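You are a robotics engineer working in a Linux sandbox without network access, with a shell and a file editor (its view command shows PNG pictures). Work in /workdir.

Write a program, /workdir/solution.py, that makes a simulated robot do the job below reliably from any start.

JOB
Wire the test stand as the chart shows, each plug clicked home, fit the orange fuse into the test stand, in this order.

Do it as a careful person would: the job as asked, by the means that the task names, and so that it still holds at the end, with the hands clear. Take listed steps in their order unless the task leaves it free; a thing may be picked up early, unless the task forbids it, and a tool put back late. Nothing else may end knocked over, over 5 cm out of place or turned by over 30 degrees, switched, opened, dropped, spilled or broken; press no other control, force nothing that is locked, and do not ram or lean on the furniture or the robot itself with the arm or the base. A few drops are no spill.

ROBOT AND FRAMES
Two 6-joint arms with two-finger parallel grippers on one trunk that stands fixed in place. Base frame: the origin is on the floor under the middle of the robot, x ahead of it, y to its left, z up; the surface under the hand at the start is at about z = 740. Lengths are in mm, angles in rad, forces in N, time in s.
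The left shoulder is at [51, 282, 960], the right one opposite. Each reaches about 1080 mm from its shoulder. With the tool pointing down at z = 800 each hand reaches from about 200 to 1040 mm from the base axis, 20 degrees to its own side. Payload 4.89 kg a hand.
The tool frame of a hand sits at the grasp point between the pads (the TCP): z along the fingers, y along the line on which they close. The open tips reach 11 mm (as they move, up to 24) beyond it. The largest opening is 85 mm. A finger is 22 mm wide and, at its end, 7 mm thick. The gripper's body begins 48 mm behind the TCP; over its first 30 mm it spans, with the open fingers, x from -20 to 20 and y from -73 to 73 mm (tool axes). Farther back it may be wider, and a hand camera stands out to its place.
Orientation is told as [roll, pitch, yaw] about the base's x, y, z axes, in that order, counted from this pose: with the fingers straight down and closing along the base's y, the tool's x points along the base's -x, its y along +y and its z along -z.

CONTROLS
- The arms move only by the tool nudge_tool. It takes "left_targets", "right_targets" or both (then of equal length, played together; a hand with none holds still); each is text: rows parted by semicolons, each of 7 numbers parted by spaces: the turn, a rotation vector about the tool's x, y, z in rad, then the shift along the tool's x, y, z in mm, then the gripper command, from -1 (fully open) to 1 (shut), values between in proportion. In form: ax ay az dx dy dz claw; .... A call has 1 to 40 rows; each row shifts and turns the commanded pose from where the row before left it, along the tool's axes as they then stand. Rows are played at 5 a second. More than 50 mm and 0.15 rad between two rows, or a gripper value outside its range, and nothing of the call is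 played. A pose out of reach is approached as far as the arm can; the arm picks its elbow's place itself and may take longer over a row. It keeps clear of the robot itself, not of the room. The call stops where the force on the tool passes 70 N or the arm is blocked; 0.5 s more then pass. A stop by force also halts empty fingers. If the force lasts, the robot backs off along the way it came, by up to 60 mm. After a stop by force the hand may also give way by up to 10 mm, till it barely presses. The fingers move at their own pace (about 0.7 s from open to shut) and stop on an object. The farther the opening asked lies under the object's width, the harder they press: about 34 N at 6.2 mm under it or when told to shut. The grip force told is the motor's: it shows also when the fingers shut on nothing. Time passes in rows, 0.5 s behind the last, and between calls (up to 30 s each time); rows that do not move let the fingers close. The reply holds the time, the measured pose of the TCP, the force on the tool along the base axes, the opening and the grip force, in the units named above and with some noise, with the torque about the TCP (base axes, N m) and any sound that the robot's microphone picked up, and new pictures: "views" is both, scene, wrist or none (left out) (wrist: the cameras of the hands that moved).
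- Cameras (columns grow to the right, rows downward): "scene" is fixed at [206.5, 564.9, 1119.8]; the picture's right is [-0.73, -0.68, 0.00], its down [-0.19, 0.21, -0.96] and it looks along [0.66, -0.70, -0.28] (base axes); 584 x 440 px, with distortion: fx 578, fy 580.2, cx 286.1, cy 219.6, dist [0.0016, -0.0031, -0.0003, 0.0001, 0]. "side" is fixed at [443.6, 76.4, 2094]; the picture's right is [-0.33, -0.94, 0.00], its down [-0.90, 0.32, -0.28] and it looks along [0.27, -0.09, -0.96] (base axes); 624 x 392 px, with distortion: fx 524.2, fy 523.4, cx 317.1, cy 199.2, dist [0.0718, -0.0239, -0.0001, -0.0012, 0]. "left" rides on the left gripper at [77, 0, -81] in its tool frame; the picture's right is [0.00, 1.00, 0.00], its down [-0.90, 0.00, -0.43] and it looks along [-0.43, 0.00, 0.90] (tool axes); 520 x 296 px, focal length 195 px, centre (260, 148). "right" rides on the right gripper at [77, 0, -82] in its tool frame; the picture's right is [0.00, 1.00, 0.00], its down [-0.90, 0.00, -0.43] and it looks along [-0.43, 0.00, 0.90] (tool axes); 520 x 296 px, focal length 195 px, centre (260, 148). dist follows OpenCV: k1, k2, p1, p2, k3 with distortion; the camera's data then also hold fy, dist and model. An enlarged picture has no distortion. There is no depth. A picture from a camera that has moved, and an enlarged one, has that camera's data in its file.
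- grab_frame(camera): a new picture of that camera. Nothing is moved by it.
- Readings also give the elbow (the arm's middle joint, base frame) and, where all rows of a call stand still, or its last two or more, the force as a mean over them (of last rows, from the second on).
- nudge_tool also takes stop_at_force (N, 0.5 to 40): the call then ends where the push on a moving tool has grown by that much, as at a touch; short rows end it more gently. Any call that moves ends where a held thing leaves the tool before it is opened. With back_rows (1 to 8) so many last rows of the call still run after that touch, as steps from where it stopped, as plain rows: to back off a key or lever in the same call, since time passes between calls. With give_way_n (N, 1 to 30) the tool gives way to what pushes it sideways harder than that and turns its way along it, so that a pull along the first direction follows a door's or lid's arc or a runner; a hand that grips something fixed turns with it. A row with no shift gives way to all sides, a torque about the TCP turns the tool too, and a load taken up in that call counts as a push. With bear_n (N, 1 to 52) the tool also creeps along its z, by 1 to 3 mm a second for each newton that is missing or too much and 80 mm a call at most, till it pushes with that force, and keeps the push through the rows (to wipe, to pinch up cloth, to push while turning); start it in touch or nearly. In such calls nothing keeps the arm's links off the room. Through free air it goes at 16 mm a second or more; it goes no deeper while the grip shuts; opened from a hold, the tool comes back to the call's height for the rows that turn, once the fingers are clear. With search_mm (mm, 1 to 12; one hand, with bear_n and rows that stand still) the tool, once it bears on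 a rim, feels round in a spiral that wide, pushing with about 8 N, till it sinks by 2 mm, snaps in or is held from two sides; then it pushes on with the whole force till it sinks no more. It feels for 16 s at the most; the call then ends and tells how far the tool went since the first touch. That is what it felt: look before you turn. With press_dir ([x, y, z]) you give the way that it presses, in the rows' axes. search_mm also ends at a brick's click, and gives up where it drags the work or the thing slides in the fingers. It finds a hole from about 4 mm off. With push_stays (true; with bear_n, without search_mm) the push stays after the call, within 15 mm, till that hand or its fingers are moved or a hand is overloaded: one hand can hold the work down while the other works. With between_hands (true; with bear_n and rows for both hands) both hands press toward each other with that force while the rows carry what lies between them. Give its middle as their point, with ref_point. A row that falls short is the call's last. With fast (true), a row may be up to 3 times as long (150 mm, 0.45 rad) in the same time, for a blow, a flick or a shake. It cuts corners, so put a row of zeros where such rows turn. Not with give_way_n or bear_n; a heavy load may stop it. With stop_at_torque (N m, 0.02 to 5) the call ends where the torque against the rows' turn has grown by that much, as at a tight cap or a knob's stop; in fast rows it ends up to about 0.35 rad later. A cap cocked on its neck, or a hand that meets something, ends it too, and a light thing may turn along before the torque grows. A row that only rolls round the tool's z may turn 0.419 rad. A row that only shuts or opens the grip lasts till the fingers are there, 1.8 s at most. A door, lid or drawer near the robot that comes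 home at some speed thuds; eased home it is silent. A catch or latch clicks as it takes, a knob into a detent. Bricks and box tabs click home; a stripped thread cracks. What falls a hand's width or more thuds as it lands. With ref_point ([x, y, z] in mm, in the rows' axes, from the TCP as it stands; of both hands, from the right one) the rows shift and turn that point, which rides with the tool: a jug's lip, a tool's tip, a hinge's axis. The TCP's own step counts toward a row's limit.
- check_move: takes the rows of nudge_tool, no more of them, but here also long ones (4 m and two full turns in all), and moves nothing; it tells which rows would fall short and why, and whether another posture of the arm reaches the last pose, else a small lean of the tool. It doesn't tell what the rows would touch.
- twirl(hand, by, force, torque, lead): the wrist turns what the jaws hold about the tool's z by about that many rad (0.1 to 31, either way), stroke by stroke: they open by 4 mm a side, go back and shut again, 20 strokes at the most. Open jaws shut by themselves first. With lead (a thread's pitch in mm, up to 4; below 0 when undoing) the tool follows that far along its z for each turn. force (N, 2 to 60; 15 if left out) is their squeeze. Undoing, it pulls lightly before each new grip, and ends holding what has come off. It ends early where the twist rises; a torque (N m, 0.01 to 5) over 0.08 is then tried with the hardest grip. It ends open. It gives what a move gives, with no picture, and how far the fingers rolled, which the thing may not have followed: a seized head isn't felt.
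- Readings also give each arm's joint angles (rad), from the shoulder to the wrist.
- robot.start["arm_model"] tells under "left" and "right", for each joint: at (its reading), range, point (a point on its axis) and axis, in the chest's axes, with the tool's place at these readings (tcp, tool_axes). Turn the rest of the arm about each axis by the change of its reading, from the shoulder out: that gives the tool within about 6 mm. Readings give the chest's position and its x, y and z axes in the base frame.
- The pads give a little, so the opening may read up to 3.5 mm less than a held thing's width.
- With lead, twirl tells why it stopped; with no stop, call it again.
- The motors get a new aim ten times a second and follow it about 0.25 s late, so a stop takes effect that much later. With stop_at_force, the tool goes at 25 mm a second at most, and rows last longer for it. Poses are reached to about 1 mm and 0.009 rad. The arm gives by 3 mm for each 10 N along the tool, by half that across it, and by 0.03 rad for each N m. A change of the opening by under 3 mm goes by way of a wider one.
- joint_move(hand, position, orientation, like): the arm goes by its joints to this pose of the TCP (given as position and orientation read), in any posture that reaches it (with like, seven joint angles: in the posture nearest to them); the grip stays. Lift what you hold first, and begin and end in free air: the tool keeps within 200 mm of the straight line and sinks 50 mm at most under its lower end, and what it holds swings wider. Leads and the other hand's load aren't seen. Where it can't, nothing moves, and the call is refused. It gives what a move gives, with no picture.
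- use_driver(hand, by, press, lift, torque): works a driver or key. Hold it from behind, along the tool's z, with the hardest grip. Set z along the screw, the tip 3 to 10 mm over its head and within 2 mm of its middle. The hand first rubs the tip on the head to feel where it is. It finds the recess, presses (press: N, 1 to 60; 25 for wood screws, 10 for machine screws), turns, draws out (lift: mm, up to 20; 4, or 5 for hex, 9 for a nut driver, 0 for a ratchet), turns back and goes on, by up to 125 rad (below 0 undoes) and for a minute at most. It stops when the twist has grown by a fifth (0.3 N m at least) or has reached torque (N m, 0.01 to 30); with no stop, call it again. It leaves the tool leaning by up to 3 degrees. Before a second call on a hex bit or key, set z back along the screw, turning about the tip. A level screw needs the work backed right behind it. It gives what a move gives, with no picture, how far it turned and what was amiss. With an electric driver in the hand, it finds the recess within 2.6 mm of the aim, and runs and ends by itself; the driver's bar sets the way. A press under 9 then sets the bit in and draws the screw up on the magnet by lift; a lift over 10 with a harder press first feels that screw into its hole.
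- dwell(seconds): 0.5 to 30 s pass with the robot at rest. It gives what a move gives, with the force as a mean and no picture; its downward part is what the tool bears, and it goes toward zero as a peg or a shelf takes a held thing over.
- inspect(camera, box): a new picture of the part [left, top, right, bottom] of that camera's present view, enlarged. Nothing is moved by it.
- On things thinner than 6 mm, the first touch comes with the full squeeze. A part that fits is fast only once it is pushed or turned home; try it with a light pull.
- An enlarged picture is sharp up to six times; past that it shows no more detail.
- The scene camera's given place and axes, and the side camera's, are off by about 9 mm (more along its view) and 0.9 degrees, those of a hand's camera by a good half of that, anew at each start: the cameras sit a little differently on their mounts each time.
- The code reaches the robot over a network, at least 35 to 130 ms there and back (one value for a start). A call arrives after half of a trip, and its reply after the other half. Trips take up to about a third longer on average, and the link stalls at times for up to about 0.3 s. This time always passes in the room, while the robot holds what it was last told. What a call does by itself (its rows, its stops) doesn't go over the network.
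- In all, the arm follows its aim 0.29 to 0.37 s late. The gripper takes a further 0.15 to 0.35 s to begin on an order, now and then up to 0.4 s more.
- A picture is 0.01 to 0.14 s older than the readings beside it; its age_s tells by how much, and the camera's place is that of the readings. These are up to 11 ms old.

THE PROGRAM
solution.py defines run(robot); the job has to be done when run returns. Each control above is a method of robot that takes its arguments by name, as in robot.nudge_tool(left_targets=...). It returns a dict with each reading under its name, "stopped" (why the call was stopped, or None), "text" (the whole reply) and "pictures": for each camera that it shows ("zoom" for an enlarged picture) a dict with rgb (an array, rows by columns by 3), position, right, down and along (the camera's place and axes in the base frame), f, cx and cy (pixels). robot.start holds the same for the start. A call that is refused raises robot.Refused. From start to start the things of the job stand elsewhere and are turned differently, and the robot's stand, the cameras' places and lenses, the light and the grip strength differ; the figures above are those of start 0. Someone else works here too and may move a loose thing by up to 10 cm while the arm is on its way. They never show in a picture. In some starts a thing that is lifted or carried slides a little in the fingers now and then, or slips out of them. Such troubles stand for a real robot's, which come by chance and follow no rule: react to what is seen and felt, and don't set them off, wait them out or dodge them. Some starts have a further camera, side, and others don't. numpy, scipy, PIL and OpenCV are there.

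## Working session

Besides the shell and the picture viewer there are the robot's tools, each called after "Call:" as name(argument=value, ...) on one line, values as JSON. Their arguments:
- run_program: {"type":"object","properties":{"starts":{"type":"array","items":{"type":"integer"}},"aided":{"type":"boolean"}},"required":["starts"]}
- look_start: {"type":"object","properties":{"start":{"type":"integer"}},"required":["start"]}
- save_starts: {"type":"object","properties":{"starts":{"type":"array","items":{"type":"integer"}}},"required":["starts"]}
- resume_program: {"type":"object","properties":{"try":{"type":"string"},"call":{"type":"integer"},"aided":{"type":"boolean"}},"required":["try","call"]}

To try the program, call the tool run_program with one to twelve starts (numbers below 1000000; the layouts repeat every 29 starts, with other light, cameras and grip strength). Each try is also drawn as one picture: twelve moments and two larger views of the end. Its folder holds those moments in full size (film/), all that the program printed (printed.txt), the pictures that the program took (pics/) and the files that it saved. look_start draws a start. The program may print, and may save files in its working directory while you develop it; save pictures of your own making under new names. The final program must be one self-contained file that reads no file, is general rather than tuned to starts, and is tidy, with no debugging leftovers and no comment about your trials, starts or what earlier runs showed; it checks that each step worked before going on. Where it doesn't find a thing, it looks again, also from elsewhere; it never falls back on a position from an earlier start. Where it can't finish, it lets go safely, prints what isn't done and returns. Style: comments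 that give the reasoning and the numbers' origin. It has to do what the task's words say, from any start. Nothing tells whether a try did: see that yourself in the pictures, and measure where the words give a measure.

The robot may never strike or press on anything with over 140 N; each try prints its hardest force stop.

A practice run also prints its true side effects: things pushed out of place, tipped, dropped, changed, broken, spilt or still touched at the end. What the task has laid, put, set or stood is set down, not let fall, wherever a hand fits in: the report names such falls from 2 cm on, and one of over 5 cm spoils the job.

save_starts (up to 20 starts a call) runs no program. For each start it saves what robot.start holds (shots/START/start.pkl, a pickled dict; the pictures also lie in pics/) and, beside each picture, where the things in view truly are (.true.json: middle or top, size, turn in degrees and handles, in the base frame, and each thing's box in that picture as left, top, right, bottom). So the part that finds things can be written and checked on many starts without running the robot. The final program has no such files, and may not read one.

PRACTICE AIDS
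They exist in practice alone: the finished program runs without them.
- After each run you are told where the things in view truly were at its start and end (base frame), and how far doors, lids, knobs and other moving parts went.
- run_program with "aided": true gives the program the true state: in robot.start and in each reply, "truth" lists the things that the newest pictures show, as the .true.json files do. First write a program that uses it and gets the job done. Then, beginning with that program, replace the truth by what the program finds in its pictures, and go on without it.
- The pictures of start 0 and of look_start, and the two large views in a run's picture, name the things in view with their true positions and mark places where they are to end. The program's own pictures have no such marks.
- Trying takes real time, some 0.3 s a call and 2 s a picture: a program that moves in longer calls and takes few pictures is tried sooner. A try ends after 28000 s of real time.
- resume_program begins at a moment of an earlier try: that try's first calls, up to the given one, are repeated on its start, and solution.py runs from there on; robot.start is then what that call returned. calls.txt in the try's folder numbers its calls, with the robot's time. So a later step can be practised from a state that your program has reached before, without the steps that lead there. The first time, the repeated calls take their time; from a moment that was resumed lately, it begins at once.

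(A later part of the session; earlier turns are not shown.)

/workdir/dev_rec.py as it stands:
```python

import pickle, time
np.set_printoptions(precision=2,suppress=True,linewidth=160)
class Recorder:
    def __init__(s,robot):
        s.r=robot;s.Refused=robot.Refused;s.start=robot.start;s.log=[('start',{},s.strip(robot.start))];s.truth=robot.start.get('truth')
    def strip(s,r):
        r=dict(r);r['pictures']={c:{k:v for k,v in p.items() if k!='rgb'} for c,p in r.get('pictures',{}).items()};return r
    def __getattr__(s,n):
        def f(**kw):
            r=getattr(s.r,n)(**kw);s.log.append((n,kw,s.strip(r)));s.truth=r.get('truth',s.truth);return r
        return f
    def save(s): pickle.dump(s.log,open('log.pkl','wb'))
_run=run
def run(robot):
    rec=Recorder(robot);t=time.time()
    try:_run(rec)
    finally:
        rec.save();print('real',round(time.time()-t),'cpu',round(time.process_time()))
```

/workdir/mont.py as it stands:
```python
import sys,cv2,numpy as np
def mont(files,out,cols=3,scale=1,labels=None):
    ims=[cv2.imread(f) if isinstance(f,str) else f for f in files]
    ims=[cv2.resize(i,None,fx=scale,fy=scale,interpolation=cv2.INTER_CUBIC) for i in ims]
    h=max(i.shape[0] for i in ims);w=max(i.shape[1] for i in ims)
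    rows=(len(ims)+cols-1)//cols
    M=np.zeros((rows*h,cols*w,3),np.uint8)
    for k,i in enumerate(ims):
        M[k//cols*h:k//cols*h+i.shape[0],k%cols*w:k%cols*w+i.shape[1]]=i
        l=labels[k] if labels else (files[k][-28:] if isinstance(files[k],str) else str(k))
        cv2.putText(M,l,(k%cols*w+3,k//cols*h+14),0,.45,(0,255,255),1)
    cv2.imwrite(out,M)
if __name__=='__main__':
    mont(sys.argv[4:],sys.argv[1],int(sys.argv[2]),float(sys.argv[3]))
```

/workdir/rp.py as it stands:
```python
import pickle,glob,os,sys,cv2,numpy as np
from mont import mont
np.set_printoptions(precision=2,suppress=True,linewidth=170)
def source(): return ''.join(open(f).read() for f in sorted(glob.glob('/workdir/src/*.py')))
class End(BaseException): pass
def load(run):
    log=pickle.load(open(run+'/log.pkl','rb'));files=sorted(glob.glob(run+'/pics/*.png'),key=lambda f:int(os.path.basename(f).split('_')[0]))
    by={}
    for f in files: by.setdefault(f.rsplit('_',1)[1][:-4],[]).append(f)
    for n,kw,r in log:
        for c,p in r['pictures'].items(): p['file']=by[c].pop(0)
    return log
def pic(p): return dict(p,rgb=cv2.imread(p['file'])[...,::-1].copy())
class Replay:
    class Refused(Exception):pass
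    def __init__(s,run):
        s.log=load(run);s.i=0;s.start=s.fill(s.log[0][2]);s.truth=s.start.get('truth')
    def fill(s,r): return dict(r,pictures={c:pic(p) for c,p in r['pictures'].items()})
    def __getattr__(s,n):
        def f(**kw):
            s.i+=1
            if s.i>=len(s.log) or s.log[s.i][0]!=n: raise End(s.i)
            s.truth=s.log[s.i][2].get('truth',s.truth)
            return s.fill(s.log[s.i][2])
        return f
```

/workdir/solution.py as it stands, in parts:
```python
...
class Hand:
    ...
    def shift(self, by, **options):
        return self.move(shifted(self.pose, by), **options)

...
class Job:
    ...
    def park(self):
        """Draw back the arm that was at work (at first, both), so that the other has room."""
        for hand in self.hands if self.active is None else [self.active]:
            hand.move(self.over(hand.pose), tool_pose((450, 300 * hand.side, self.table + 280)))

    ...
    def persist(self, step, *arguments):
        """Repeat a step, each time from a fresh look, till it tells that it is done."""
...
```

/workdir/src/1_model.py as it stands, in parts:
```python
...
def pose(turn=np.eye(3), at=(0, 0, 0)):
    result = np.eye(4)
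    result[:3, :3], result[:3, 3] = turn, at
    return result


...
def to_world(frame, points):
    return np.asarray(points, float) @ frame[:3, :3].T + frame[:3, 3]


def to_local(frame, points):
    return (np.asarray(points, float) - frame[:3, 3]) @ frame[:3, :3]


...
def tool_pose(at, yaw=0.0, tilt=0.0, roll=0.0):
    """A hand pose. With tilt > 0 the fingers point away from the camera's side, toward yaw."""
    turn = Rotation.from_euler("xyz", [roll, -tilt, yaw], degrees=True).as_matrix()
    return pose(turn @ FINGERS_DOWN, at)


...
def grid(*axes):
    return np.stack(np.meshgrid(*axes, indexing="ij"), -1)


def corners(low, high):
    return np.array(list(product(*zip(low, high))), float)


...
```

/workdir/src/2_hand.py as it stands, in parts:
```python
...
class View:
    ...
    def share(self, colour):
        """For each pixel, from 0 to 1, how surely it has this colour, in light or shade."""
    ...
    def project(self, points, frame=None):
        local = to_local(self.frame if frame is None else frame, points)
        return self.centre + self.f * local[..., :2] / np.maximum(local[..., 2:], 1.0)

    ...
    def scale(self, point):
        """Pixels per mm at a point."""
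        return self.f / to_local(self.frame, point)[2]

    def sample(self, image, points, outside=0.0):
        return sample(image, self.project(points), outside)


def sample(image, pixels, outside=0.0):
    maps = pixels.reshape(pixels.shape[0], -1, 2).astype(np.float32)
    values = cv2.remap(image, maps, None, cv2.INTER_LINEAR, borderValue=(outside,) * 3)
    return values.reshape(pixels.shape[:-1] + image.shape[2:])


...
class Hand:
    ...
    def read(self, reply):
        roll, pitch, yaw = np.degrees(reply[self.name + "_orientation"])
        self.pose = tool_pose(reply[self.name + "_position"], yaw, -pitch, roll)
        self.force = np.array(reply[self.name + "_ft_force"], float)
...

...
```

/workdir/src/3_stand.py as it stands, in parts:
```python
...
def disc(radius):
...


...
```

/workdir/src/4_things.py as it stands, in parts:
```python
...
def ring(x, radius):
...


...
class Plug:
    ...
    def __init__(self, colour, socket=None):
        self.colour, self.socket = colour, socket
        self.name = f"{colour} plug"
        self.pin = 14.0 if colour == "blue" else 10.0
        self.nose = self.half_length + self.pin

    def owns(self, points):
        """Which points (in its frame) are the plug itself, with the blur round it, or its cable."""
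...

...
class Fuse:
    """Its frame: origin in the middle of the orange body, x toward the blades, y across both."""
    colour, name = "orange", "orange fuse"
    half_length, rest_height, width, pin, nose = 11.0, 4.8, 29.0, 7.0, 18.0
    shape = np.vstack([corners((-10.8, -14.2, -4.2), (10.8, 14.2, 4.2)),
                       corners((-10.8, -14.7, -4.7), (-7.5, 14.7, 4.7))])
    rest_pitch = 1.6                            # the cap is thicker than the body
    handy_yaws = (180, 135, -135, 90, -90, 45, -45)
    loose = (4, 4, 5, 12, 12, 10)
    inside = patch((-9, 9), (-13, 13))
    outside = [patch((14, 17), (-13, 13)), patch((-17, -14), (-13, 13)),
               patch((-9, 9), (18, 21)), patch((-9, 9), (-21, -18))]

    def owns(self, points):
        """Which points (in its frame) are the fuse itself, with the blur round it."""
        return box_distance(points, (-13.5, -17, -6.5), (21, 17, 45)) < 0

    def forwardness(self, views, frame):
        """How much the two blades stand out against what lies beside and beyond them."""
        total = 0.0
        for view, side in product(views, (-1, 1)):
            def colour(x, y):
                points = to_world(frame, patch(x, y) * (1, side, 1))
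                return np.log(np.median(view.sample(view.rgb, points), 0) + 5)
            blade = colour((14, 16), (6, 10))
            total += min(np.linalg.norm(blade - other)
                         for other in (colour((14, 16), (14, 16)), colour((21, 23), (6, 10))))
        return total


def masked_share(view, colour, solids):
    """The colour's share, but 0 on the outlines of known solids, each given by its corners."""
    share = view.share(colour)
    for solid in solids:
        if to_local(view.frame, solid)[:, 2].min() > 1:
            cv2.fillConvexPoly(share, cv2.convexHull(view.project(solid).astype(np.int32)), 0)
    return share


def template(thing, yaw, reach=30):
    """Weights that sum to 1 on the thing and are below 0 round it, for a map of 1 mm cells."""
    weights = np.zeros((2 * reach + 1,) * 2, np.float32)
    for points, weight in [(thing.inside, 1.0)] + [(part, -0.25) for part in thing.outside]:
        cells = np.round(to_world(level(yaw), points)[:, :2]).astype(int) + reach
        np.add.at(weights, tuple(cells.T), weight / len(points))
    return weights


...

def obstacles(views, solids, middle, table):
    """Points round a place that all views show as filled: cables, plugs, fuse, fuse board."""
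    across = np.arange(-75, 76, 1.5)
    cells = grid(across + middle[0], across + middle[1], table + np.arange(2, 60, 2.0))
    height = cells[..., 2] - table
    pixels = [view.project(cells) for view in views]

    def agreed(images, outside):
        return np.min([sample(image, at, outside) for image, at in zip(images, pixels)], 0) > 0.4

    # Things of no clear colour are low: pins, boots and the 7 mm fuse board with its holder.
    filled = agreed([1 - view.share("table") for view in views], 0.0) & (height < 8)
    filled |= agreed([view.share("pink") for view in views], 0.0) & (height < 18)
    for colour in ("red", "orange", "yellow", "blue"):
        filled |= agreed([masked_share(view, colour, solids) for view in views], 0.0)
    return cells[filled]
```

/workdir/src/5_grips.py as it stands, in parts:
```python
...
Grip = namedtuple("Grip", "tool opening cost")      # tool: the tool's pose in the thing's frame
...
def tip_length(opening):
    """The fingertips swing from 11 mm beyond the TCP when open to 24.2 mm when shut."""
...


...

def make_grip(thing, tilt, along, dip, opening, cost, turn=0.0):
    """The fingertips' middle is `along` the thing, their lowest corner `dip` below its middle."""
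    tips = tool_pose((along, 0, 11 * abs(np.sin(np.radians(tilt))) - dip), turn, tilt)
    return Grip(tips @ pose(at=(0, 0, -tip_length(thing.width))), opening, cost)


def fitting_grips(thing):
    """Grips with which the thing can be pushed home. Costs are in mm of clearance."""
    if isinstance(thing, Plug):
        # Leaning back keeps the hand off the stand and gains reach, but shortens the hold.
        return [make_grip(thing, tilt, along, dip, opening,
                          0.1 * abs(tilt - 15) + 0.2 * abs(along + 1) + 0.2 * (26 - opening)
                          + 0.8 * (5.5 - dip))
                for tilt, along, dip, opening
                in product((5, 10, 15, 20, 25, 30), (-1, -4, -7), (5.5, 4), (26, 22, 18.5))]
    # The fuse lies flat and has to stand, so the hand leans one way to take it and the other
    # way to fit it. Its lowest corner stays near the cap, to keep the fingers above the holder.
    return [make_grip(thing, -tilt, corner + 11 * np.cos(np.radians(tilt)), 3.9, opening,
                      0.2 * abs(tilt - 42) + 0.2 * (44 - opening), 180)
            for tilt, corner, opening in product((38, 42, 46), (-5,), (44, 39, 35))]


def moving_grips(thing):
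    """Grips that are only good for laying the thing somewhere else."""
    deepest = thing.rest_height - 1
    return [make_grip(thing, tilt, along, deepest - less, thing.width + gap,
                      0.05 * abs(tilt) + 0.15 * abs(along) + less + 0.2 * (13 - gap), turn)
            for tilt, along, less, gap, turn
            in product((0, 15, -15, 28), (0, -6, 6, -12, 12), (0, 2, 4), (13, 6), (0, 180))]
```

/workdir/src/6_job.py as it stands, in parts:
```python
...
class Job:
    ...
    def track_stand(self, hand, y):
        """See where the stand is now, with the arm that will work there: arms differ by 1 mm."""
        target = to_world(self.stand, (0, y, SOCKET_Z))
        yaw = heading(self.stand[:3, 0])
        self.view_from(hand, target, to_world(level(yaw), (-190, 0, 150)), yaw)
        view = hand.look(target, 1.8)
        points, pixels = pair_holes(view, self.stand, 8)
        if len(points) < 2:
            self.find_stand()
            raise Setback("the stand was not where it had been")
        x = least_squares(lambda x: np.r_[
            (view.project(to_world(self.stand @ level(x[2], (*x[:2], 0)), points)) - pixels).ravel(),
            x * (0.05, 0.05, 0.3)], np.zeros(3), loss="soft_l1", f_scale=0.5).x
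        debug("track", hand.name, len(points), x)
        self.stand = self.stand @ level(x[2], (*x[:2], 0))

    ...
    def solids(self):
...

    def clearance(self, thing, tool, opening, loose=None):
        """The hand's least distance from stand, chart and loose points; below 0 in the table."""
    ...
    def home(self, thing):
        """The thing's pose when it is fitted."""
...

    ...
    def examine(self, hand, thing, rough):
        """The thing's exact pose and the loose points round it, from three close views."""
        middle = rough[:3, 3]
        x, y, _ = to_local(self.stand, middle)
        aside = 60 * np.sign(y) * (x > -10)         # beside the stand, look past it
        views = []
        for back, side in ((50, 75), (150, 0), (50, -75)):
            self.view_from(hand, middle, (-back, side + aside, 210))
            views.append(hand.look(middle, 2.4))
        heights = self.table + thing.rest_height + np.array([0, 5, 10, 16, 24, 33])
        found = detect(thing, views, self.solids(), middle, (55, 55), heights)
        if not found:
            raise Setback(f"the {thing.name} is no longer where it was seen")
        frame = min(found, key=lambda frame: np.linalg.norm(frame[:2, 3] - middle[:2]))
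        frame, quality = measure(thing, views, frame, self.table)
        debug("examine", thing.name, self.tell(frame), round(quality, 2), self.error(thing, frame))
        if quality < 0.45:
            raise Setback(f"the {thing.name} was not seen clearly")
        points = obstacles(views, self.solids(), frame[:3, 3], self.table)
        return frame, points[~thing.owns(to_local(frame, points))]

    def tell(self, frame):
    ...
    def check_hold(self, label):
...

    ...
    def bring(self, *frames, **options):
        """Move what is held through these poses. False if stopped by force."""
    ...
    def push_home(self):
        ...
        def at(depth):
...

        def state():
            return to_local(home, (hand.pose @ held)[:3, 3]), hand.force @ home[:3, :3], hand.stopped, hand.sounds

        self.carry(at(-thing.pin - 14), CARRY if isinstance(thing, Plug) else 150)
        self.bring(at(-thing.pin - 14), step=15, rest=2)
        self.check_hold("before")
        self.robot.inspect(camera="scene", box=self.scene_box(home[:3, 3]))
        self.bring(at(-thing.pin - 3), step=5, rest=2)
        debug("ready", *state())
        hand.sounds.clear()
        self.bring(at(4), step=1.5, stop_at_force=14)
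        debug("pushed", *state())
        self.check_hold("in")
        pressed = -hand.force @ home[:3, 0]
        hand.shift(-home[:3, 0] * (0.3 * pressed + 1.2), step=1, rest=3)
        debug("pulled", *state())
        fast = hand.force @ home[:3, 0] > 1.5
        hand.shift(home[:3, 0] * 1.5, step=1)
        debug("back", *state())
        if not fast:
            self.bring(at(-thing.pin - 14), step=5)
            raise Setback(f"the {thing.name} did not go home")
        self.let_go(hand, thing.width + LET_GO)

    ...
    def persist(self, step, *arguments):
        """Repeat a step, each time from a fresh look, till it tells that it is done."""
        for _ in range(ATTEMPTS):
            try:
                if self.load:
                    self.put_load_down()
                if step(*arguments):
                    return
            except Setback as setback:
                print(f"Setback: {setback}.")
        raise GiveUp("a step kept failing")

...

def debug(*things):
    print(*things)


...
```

View /workdir/v/m.png

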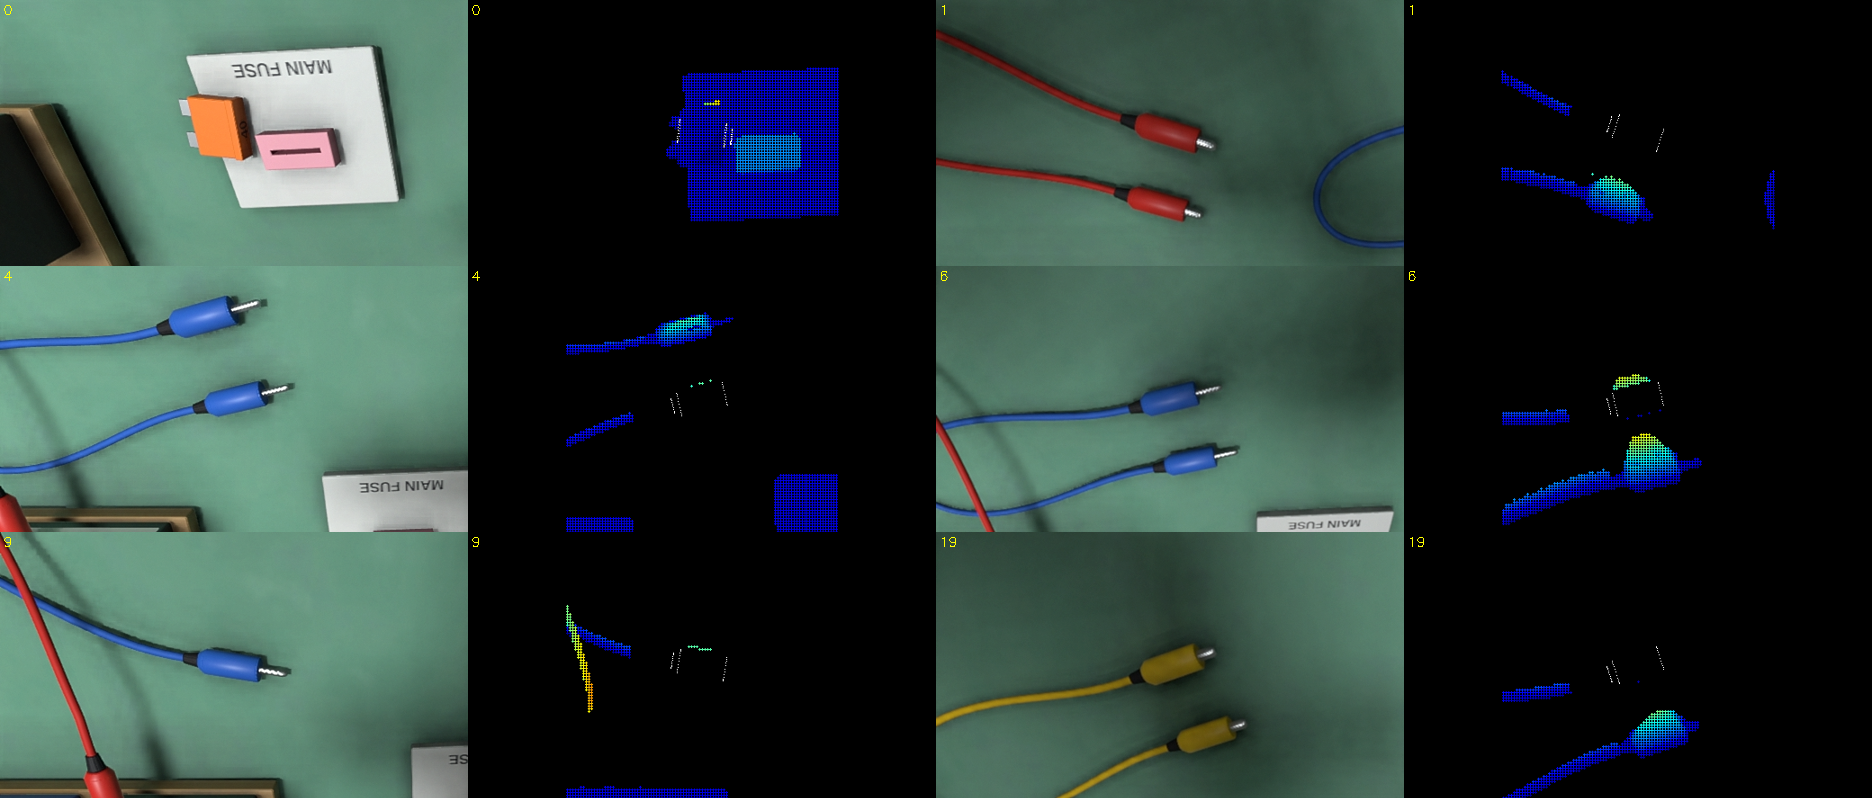

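```bash
cd /workdir && python3 - <<'E'
import re
s=open('src/4_things.py').read()
# drop owns()
s=re.sub(r'    def owns\(self, points\):.*?\n\n','',s,flags=re.S)
s=s.replace('''        self.nose = self.half_length + self.pin
''','''        self.nose = self.half_length + self.pin
        self.whole = np.vstack([self.shape, ring(self.nose, 2.5), ring(-37, 3)])    # with some cable
''')
s=s.replace('''    rest_pitch = 1.6 ''','''    whole = np.vstack([shape, corners((11, -12, -1), (nose, 12, 1))])
    rest_pitch = 1.6 ''')
i=s.index('def obstacles(')
s=s[:i]+'''def obstacles(thing, frame, views, solids, table):
    """Points round the thing that all views show as filled: cables, plugs, fuse, fuse board."""
    across = np.arange(-75, 76, 1.5)
    cells = grid(across + frame[0, 3], across + frame[1, 3], table + np.arange(2, 60, 2.0))
    height = cells[..., 2] - table
    pixels = [view.project(cells) for view in views]

    def votes(images):
        return np.sum([sample(image, at) > 0.4 for image, at in zip(images, pixels)], axis=0)

    def grown(view, image, by):
        return cv2.dilate(image, disc(by * view.scale(frame[:3, 3])))

    # Three views tell the height of a thin cable well, but not that of a thick thing. So those
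    # get their known heights: 7 mm for fuse board, pins and boots, 17 for that board's holder.
    filled = (votes([1 - view.share("table") for view in views]) == len(views)) & (height < 8)
    filled |= (votes([view.share("pink") for view in views]) == len(views)) & (height < 18)
    cables = np.zeros_like(filled)
    for colour in ("red", "orange", "yellow", "blue"):
        shares = [masked_share(view, colour, solids) for view in views]
        filled |= (votes(shares) == len(views)) & (height < 14)
        thick = [grown(view, -grown(view, -share, 3.5), 6) for view, share in zip(views, shares)]
        cables |= votes([share - blob for share, blob in zip(shares, thick)]) == len(views)
    itself = votes([grown(view, cover(view, [to_world(frame, thing.whole)]), 1.5) for view in views])
    return cells[(filled & (itself < 2)) | (cables & (itself < len(views)))]


'''
old=s[s.index('def masked_share'):s.index('def template')]
s=s.replace(old,'''def cover(view, solids):
    """A picture that is 1 on convex solids, each given by its corners, and 0 elsewhere."""
    image = np.zeros_like(view.grey)
    for solid in solids:
        if to_local(view.frame, solid)[:, 2].min() > 1:
            cv2.fillConvexPoly(image, cv2.convexHull(view.project(solid).round().astype(np.int32)), 1)
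    return image


def masked_share(view, colour, solids):
    return view.share(colour) * (1 - cover(view, solids))


''')
open('src/4_things.py','w').write(s)

s=open('src/5_grips.py').read()
old=s[s.index('def make_grip'):]
s=s.replace(old,'''def make_grip(thing, tilt, along, dip, opening, cost, turn=0.0):
    """The fingertips' middle is `along` the thing, their lowest corner `dip` below its middle."""
    tips = tool_pose((along, 0, 11 * abs(np.sin(np.radians(tilt))) - dip), turn, tilt)
    return Grip(tips @ pose(at=(0, 0, -tip_length(thing.width))), opening, cost)


def fitting_grips(thing):
    """Grips with which the thing can be pushed home. Costs are in mm of clearance."""
    if isinstance(thing, Plug):
        # Leaning back keeps the hand off the stand and gains reach, but shortens the hold.
        return [make_grip(thing, tilt, along, dip, opening,
                          0.1 * abs(tilt - 15) - 0.3 * along + 0.2 * (26 - opening)
                          + 0.8 * (5.5 - dip))
                for tilt, along, dip, opening
                in product((5, 10, 15, 20, 25, 30), (0, -2.5, -5), (5.5, 4), (26, 22, 18.5))]
    # The fuse lies flat and has to stand, so the hand leans one way to take it and the other
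    # way to fit it. Its lowest corner stays near the cap, to keep the fingers above the holder.
    return [make_grip(thing, -tilt, corner - 11 * np.cos(np.radians(tilt)), 3.9, opening,
                      0.2 * abs(tilt - 42) + 0.2 * (44 - opening), 180)
            for tilt, corner, opening in product((38, 42, 46), (-3,), (44, 39, 35))]


def moving_grips(thing):
    """Grips that are only good for laying the thing somewhere else."""
    grips = []
    for tilt, along, less, gap, turn in product((0, 15, -15, 28), (0, -5, 5), (0, 2, 4), (13, 6),
                                                (0, 180)):
        # A leaning finger holds near its lowest corner, so that is brought toward the middle.
        along += 0.2 * tilt * (-1 if turn else 1)
        grips.append(make_grip(thing, tilt, along, thing.rest_height - 1 - less, thing.width + gap,
                               0.05 * abs(tilt) + 0.15 * abs(along) + less + 0.2 * (13 - gap), turn))
    return grips


''')
open('src/5_grips.py','w').write(s)

s=open('src/6_job.py').read()
s=s.replace('''        points = obstacles(views, self.solids(), frame[:3, 3], self.table)
        return frame, points[~thing.owns(to_local(frame, points))]
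''','''        return frame, obstacles(thing, frame, views, self.solids(), self.table)
''')
s=s.replace("if len(points) < 2:","if not len(points):")
old=s[s.index('        self.bring(at(4), step=1.5'):s.index('        if not fast:')]
s=s.replace(old,'''        self.bring(at(9), step=1.5, stop_at_force=12)
        debug("pushed", *state())
        self.check_hold("in")
        pressed = max(0, -hand.force @ home[:3, 0])
        fast = not self.bring(at(-5), step=0.5, stop_at_force=pressed + 3)
        debug("pulled", *state())
''')
s=s.replace("hand.stopped, hand.sounds","bool(hand.stopped), hand.sounds")
s=s.replace('''def debug(*things):
    print(*things)
''','''def debug(*things):
    print(" ".join(str(t).replace("array", "") for t in things), file=open("debug.txt", "a"))
''')
s=s.replace('''                print(f"Setback: {setback}.")''','''                print(f"Setback: {setback}.")
                debug("SETBACK", setback)''')
open('src/6_job.py','w').write(s)
E
python3 - <<'E'
from rp import *
exec(source())
th=Fuse()
for g in fitting_grips(th)[::3]:
    t=tip_length(29);print(to_world(g.tool,[(-11,0,t),(11,0,t),(-11,0,t-20),(11,0,t-20),(85,0,-97)]).round(1).tolist())
E
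```

```text
[[-20.3, 0.0, -3.9], [-3.0, -0.0, 9.6], [-32.6, 0.0, 11.9], [-15.3, 0.0, 25.4], [-18.9, 0.0, 150.1]]
[[-19.3, 0.0, -3.9], [-3.0, -0.0, 10.8], [-32.7, 0.0, 11.0], [-16.4, 0.0, 25.7], [-28.6, 0.0, 149.9]]
[[-18.3, 0.0, -3.9], [-3.0, -0.0, 11.9], [-32.7, 0.0, 10.0], [-17.4, 0.0, 25.8], [-38.3, 0.0, 148.8]]
```

```bash
cd /workdir && sed -i 's/corner - 11 \* np.cos/corner + 11 * np.cos/; s/product((38, 42, 46), (-3,)/product((38, 42, 46), (-5,)/' src/5_grips.py && cat > e2.py <<'E'

_let=Job.let_go
def pull_out(self,hand,opening):
    if self.load and getattr(self,'testing',0):
        _,thing,held=self.load;home=self.home(thing);self.testing=0
        for k in range(9):
            hand.sounds.clear();hand.shift(-home[:3,0]*0.7,step=1,rest=2)
            debug('pull',to_local(home,(hand.pose@held)[:3,3]),hand.force@home[:3,:3],hand.sounds)
            if hand.sounds:break
        for k in range(14):
            hand.sounds.clear();hand.shift(home[:3,0]*0.7,step=1,rest=2)
            debug('push',to_local(home,(hand.pose@held)[:3,3]),hand.force@home[:3,:3],hand.sounds)
            if hand.force@home[:3,0]<-13:break
    _let(self,hand,opening)
Job.let_go=pull_out
_ph=Job.push_home
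def ph(self): self.testing=1;_ph(self)
Job.push_home=ph
ATTEMPTS=3
def do(self):
    self.persist(self.get_bearings)
    self.persist(self.plug_in,'blue')
    self.persist(self.fit_fuse)
    self.park()
Job.do=do
E
cat src/*.py e2.py dev_rec.py > solution.py
```

```text
(no output)
```

Call:
run_program(starts=[5,16], aided=true)

```text
start 5: the program ran to its end; ended at 215 s after 128 calls; force stops 0; side effects: none; picture: runs/010_start5/film.png
truly, at the start (base frame, mm): red patch lead middle [696.0, -30.0, 743.0]; red patch plug middle [720.0, 77.0, 746.0], turned 153.0 degrees; red patch plug middle [756.0, 61.0, 746.0], turned -18.0 degrees; blue patch lead middle [730.0, 246.0, 743.0]; blue patch plug middle [776.0, 346.0, 746.0], turned -30.0 degrees; blue patch plug middle [809.0, 323.0, 746.0], turned 143.0 degrees; yellow patch lead middle [781.0, -284.0, 743.0]; yellow patch plug middle [747.0, -181.0, 746.0], turned 165.0 degrees; yellow patch plug middle [786.0, -176.0, 746.0], turned 180.0 degrees; test stand middle [904.0, 8.0, 790.0], turned -95.0 degrees; orange fuse middle [866.0, 383.0, 745.0], turned -124.0 degrees
truly, at the end (base frame, mm): red patch lead middle [696.0, -30.0, 743.0]; red patch plug middle [720.0, 77.0, 746.0], turned 153.0 degrees; red patch plug middle [756.0, 61.0, 746.0], turned -18.0 degrees; blue patch lead middle [716.0, 77.0, 753.0]; blue patch plug middle [756.0, 241.0, 747.0], turned -19.0 degrees; blue patch plug middle [827.0, -21.0, 782.0], turned -91.0 degrees; yellow patch lead middle [781.0, -284.0, 743.0]; yellow patch plug middle [747.0, -181.0, 746.0], turned 165.0 degrees; yellow patch plug middle [786.0, -176.0, 746.0], turned 180.0 degrees; test stand middle [904.0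, 8.0, 790.0], turned -95.0 degrees
real 372 cpu 12

start 16: the program ran to its end; ended at 291 s after 169 calls; force stops 0; side effects: none; picture: runs/010_start16/film.png
truly, at the start (base frame, mm): red patch lead middle [737.0, -130.0, 743.0]; red patch plug middle [723.0, -22.0, 746.0], turned 172.0 degrees; red patch plug middle [763.0, -24.0, 746.0], turned 1.0 degrees; blue patch lead middle [831.0, 178.0, 743.0]; blue patch plug middle [745.0, 248.0, 746.0], turned -141.0 degrees; blue patch plug middle [776.0, 273.0, 746.0], turned -146.0 degrees; yellow patch lead middle [765.0, -441.0, 743.0]; yellow patch plug middle [739.0, -335.0, 746.0], turned 161.0 degrees; yellow patch plug middle [779.0, -333.0, 746.0], turned 175.0 degrees; test stand middle [889.0, -97.0, 790.0], turned -92.0 degrees; orange fuse middle [717.0, 309.0, 745.0], turned 84.0 degrees
truly, at the end (base frame, mm): red patch lead middle [737.0, -129.0, 743.0]; red patch plug middle [723.0, -22.0, 747.0], turned -1.0 degrees; red patch plug middle [763.0, -23.0, 746.0], turned -3.0 degrees; blue patch lead middle [796.0, 100.0, 749.0]; blue patch plug middle [744.0, 245.0, 747.0], turned 37.0 degrees; blue patch plug middle [781.0, -54.0, 749.0], turned 41.0 degrees; yellow patch lead middle [765.0, -441.0, 743.0]; yellow patch plug middle [739.0, -335.0, 746.0], turned 161.0 degrees; yellow patch plug middle [779.0, -333.0, 746.0], turned 175.0 degrees; test stand middle [882.0, -117.0, 790.0], turned -88.0 degrees
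Setback: the blue plug slipped out of the fingers.
Setback: the blue plug slipped out of the fingers.
Setback: the stand was not where it had been.
real 515 cpu 27
```

```bash
cd /workdir && cut -c1-200 runs/010_start5/debug.txt; echo; grep -v -E '^(push|pull) ' runs/010_start16/debug.txt | cut -c1-260
```

```text
options [('SIGNAL', (([-63.2, 304.1,   6.5]), ([65.1,  0. ,  0. ]))), ('SERVO', (([-98.1, 324.1,   6.5]), ([55.1,  0. ,  0. ])))]
track left 6 [-0.21 -0.   -0.  ]
examine blue plug (([-62.6, 304.9,   6.5]), ([60., -0., -0.])) 0.88 [ 0.3 -0.9  0.3]
plan left 5.2 [ 0. 15.  0.] [-6.24  0.   20.64] 22
hover (([-62.8, 304.4,   6.5]), ([59.9, -0. , -0. ])) 0.79
down [-0.18 -0.26  0.28] None [-0.7  0.1  0. ]
grip 12.7 [1.  0.3 0.1]
hold grip 12.7 [-0.7 -0.6 -0.7]
hold before 12.7 [-1.4  0.6 -0.5]
ready [-16.78   0.13  -0.79] [ 0.91 -0.02 -0.1 ] False []
pushed [-3.77  0.5  -0.22] [ 2.05 -0.52 -0.9 ] True []
hold in 12.7 [-0.6  0.1 -0.3]
pulled [-3.85  0.5  -0.29] [0.45 0.64 0.7 ] True []
pull [-3.75  0.51 -0.29] [-0.18  0.89  0.9 ] []
pull [-3.83  0.5  -0.38] [ 3.53 -0.19 -0.8 ] []
pull [-3.89  0.53 -0.54] [ 8.06 -1.49 -2.4 ] []
pull [-3.9   0.63 -0.54] [ 7.71 -2.03 -2.5 ] []
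pull [-4.45  0.48 -0.73] [ 9.19 -0.59 -2.2 ] []
pull [-6.85  0.57 -0.25] [ 2.91 -1.15 -2.1 ] []
pull [-8.15  0.56 -0.75] [ 3.24 -0.32 -0.5 ] []
pull [-8.15  0.56 -0.75] [ 2.38 -0.79 -0.8 ] []
pull [-9.28  0.39 -0.46] [ 2.61  0.03 -1.2 ] []
push [-9.27  0.29 -0.46] [ 3.19  0.28 -0.9 ] []
push [-9.3   0.38 -0.37] [ 0.28  0.23 -2.7 ] []
push [-8.88  0.33 -0.29] [-2.68  1.97 -2.5 ] []
push [-8.21  0.48 -0.37] [-3.25  0.41  0.2 ] []
push [-7.81  0.51 -0.37] [-3.08 -0.37 -0.2 ] []
push [-7.06  0.69 -0.38] [-5.38  1.83 -0.2 ] []
push [-6.69  0.63 -0.29] [-6.65  1.42  0.5 ] []
push [-6.59  0.64 -0.29] [-6.96  1.49  1.6 ] []
push [-6.09  0.37 -0.3 ] [-8.99  2.92  0.3 ] []
push [-5.78  0.31 -0.3 ] [-10.3   1.8   1. ] []
push [-5.22  0.31 -0.31] [-10.46   3.59  -0.1 ] []
push [-5.02  0.37 -0.31] [-11.09   3.94   0.7 ] []
push [-2.68  0.53 -0.2 ] [-9.56  2.57 -0.8 ] []
push [-2.68  0.53 -0.3 ] [-8.49  1.76  0.  ] []
track left 5 [-0.04  0.2  -0.01]
examine orange fuse (([-13.6, 372.4,   5.9]), ([-27.6,   7.6,   1.5])) 0.82 [ 0.4 -0.5  0.2]
plan left 6.0 [180. -42.   0.] [-12.53   0.    20.91] 44
hover (([-13.4, 371.9,   5.8]), ([-28.2,   7.6,   1.4])) 0.97
down [-0.71  0.5   0.08] None [-0.1  0.3 -0.8]
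grip 30.0 [-0.4 -0.2 -0.3]
hold grip 30.0 [ 0.2 -0.5  0.1]
hold before 30.0 [-0.2 -0.2  0. ]
ready [-10.34  -0.05  -0.5 ] [ 0.7  -0.27  0.33] False []
pushed [-3.16 -0.26 -0.84] [-0.3   0.4  -1.14] True []
hold in 30.0 [-0.9  0.6 -0.6]
pulled [-3.16 -0.3  -0.84] [0.1  0.32 0.17] True []
pull [-3.2  -0.29 -0.76] [ 0.9   0.67 -2.67] []
pull [-3.2  -0.29 -0.76] [ 2.1  -0.51 -3.47] []
pull [-3.16 -0.27 -0.74] [ 4.2  -1.04 -2.62] []
pull [-3.16 -0.27 -0.74] [ 2.6   0.77 -2.68] []
pull [-3.19 -0.26 -0.8 ] [ 4.3  -0.43 -2.57] []
pull [-3.55 -0.29 -0.87] [ 5.2  -1.27 -3.  ] []
pull [-7.92  0.1   0.26] [ 0.   -0.39  0.13] []
pull [-9.12 -0.02  0.07] [ 0.5  -0.13 -0.39] []
pull [-9.02 -0.01  0.17] [-0.1  -0.34  0.73] []
push [-9.02 -0.01  0.17] [0.2  0.71 0.14] []
push [-7.86 -0.16 -0.45] [-0.4  -0.74 -1.54] []
push [-7.86 -0.15 -0.35] [-0.9   0.42 -0.94] []
push [-7.16  0.16 -0.27] [-0.2   0.8  -0.07] []
push [-6.66  0.16 -0.27] [-1.9   0.17 -0.32] []
push [-6.4   0.18 -0.3 ] [-2.4   0.35 -0.63] []
push [-5.7  -0.12 -0.27] [-4.2   0.19 -1.22] []
push [-5.62 -0.14 -0.29] [-4.4   0.16 -0.42] []
push [-5.62 -0.14 -0.29] [-4.3  -0.23 -0.28] []
push [-5.38 -0.14 -0.23] [-5.5  -0.57  0.35] []
push [-5.28 -0.14 -0.23] [-6.   -0.23 -0.28] []
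push [-5.12 -0.02 -0.26] [-7.5  -0.41 -0.06] []
push [-4.54 -0.11 -0.17] [-8.3  -0.26 -0.68] []
push [-4.34 -0.11 -0.17] [-9.3  -0.91 -0.12] []

options [('SIGNAL', (([-60.7, 365.4,   6.5]), ([131.5,   0. ,   0. ]))), ('SERVO', (([-91.1, 339.5,   6.5]), ([131.5,   0. ,   0. ])))]
track left 6 [-0.17 -0.17 -0.02]
examine blue plug (([-62.2, 367.1,   6.5]), ([130.8,   0. ,   0. ])) 0.94 [-1.2  0.3  1. ]
plan left 5.2 [ 0. 15.  0.] [-6.24  0.   20.64] 22
hover (([-62. , 366.9,   6.5]), ([131.3,   0. ,   0. ])) 0.81
down [0.71 0.23 1.28] None [0.6 0.  0.5]
grip 13.0 [ 1.  -0.2  0.6]
hold grip 13.0 [-0.2 -0.1  1. ]
stopped stopped in row 24 (left hand): the held thing left the tool; the commanded pose is now the measured one 0.2
SETBACK the blue plug slipped out of the fingers
options [('SERVO', (([-29.7,  91.5,   6.5]), ([-138.4,    0. ,    0. ])))]
examine blue plug (([-32.3,  90. ,  10.4]), ([-139.1,   18.9,   -0.1])) 0.88 [-1.   0.1  0.6]
aside left -0.22417865529235215 [180.  28.   0.] 19.0 (([-175.1,   81. ,    6.5]), ([-0.,  0.,  0.]))
hover (([-32. ,  90.4,  10.6]), ([-139.3,   18.9,   -0.2])) 0.94
down [-0.92  0.39  1.29] None [-0.6  0.3  0. ]
grip 12.5 [-0.2  0.  -0.5]
hold grip 12.5 [ 0.1 -0.2  0.7]
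stopped stopped in row 14 (left hand): the held thing left the tool; the commanded pose is now the measured one 0.2
SETBACK the blue plug slipped out of the fingers
options [('SERVO', (([-39.3,  93.1,   6.5]), ([-58.4,   0. ,   0. ])))]
track left 7 [-3.34 -6.52  1.29]
examine blue plug (([-32.7,  98.6,   6.5]), ([-56.5,   0. ,  -0. ])) 0.91 [-1.6  0.4 -0. ]
plan left -1.7 [ 0. 30.  0.] [-17.06   0.    20.89] 22
hover (([-32.7,  98.9,   6.5]), ([-56.5,   0. ,  -0. ])) 0.87
down [0.27 0.48 0.14] None [0.4 1.4 1. ]
grip 12.7 [-1.1 -0.5  0.3]
hold grip 12.7 [-1.2  1.   1. ]
hold before 13.2 [-1.2  0.  -0.9]
ready [-19.49  -2.15   0.1 ] [-1.92  4.99 -1.2 ] False []
pushed [-17.95  -1.86  -0.05] [ 0.08  4.5  -0.6 ] True []
hold in 12.8 [-0.6  0.7 -1.5]
pulled [-17.89  -1.54   0.22] [-2.72  3.79 -1.  ] True []
SETBACK the stand was not where it had been
track left 4 [0.08 0.32 0.01]
examine orange fuse (([-88.2, 430.7,   4.8]), ([171.9,   1.6,   0. ])) 0.88 [-0.5 -0.1  0.2]
plan left 6.0 [180. -42.   0.] [-12.53   0.    20.91] 44
hover (([-88.9, 431.2,   4.8]), ([172.2,   1.6,   0. ])) 0.92
down [0.95 0.3  1.99] None [ 0.3  0.5 -0.3]
grip 29.6 [0.2 0.4 0.4]
hold grip 29.6 [-1.2  0.6  0.2]
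hold before 29.6 [-0.7 -0.3 -1.6]
ready [-9.22  0.75 -0.8 ] [ 0.1  -0.4  -0.11] False []
pushed [-0.94  0.82 -1.26] [-0.6   0.95 -1.77] True []
hold in 29.6 [-0.3  0.  -2.1]
pulled [-0.98  0.8  -1.32] [1.5  0.46 1.31] True []
```

View /workdir/runs/010_start16/film.png

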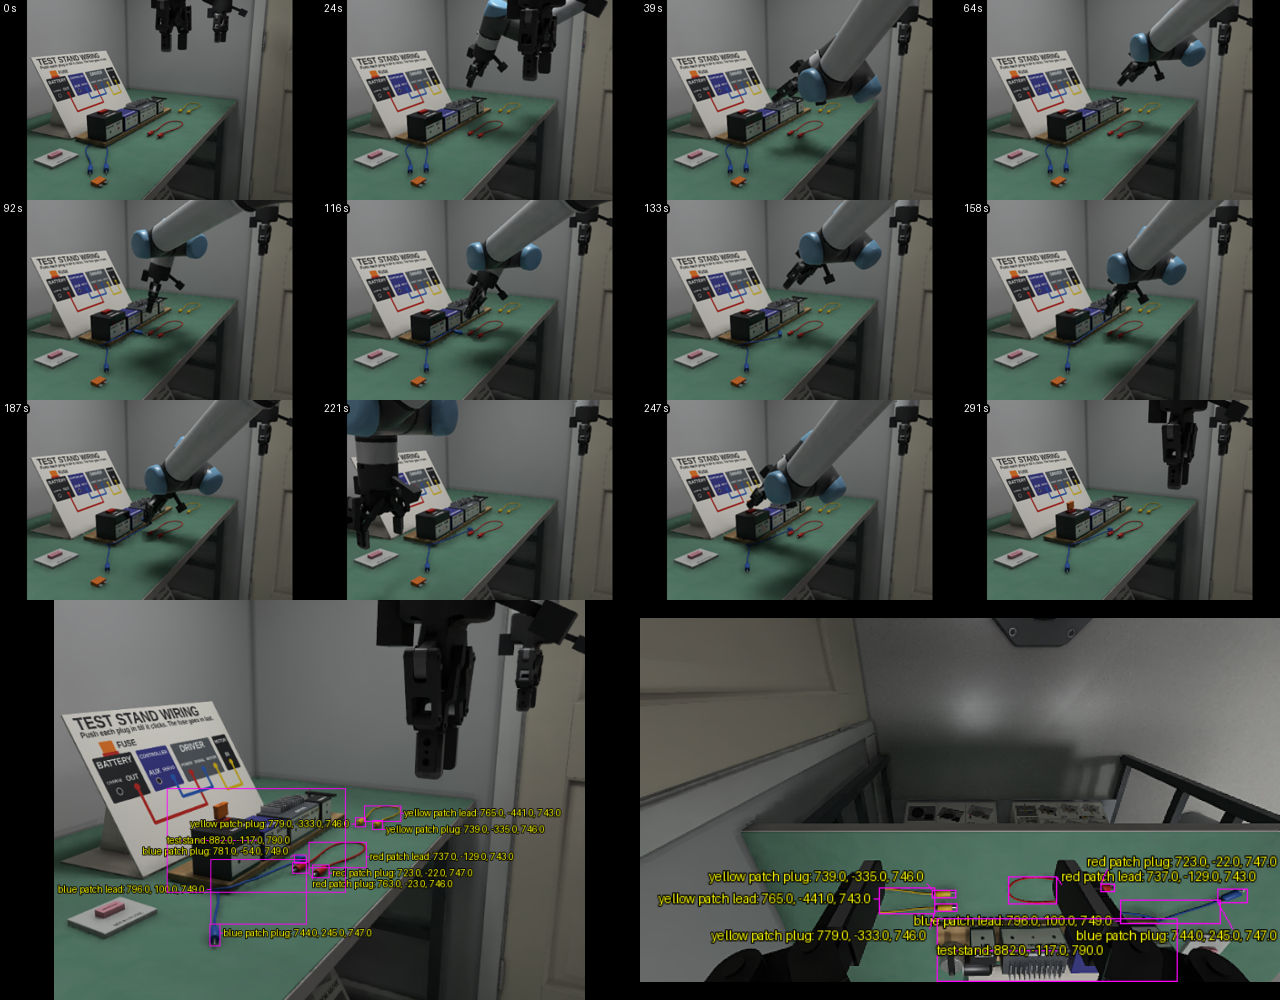

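```bash
cd /workdir && cat > ls.py <<'E'
from rp import *
log=load(sys.argv[1])
for i,(n,kw,r) in enumerate(log):
    if n=='inspect' and int(sys.argv[2])<=i<=int(sys.argv[3]): print(i,kw['camera'][0],round(r['pictures']['zoom']['f']/195,1),np.round(r['pictures']['zoom']['position']),os.path.basename(r['pictures']['zoom']['file']),end='; ')
E
python3 ls.py runs/010_start16 0 70; cd runs/010_start16/pics; python3 /workdir/mont.py /workdir/v/m.png 3 1.2 $(ls *zoom.png | sed -n '3p;13p;14p;16p;21p;22p')
```

```text
4 l 2.5 [585.  -0. 971.] 005_zoom.png; 5 l 2.5 [585.  -0. 971.] 006_zoom.png; 6 l 2.5 [585.  -0. 971.] 007_zoom.png; 9 r 2.2 [ 630. -168.  883.] 011_zoom.png; 11 r 2.2 [ 692. -243.  919.] 013_zoom.png; 13 r 2.2 [ 699. -127.  957.] 016_zoom.png; 15 r 2.2 [681. -35. 908.] 018_zoom.png; 17 r 2.2 [ 696. -104.  953.] 021_zoom.png; 20 l 2.2 [645.  34. 883.] 025_zoom.png; 22 l 2.2 [704. 117. 917.] 027_zoom.png; 24 l 2.2 [707.  -2. 956.] 030_zoom.png; 26 l 2.2 [685. -93. 909.] 032_zoom.png; 28 l 2.2 [703. -28. 952.] 035_zoom.png; 30 l 1.7 [ 644.  208. 1063.] 037_zoom.png; 32 l 1.8 [ 640. -128.  929.] 040_zoom.png; 34 l 2.4 [724. 343. 965.] 042_zoom.png; 36 l 2.4 [628. 274. 957.] 045_zoom.png; 38 l 2.4 [730. 196. 958.] 047_zoom.png; 40 l 3.5 [849. 184. 886.] 050_zoom.png; 44 l 5.0 [839. 194. 826.] 054_zoom.png; 47 l 1.7 [ 702.  -54. 1061.] 058_zoom.png; 49 l 1.7 [ 619.  -16. 1061.] 061_zoom.png; 51 l 2.4 [749.  68. 959.] 063_zoom.png; 53 l 2.4 [649.  -2. 958.] 066_zoom.png; 55 l 2.4 [734. -68. 958.] 068_zoom.png; 57 l 3.5 [686. -97. 860.] 071_zoom.png; 61 l 5.0 [707. -77. 807.] 075_zoom.png; 64 l 1.7 [ 675.  -17. 1059.] 079_zoom.png; 66 l 1.8 [641. -28. 935.] 082_zoom.png; 68 l 2.4 [740.  74. 960.] 084_zoom.png; 70 l 2.4 [642.  -5. 961.] 086_zoom.png; 
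```

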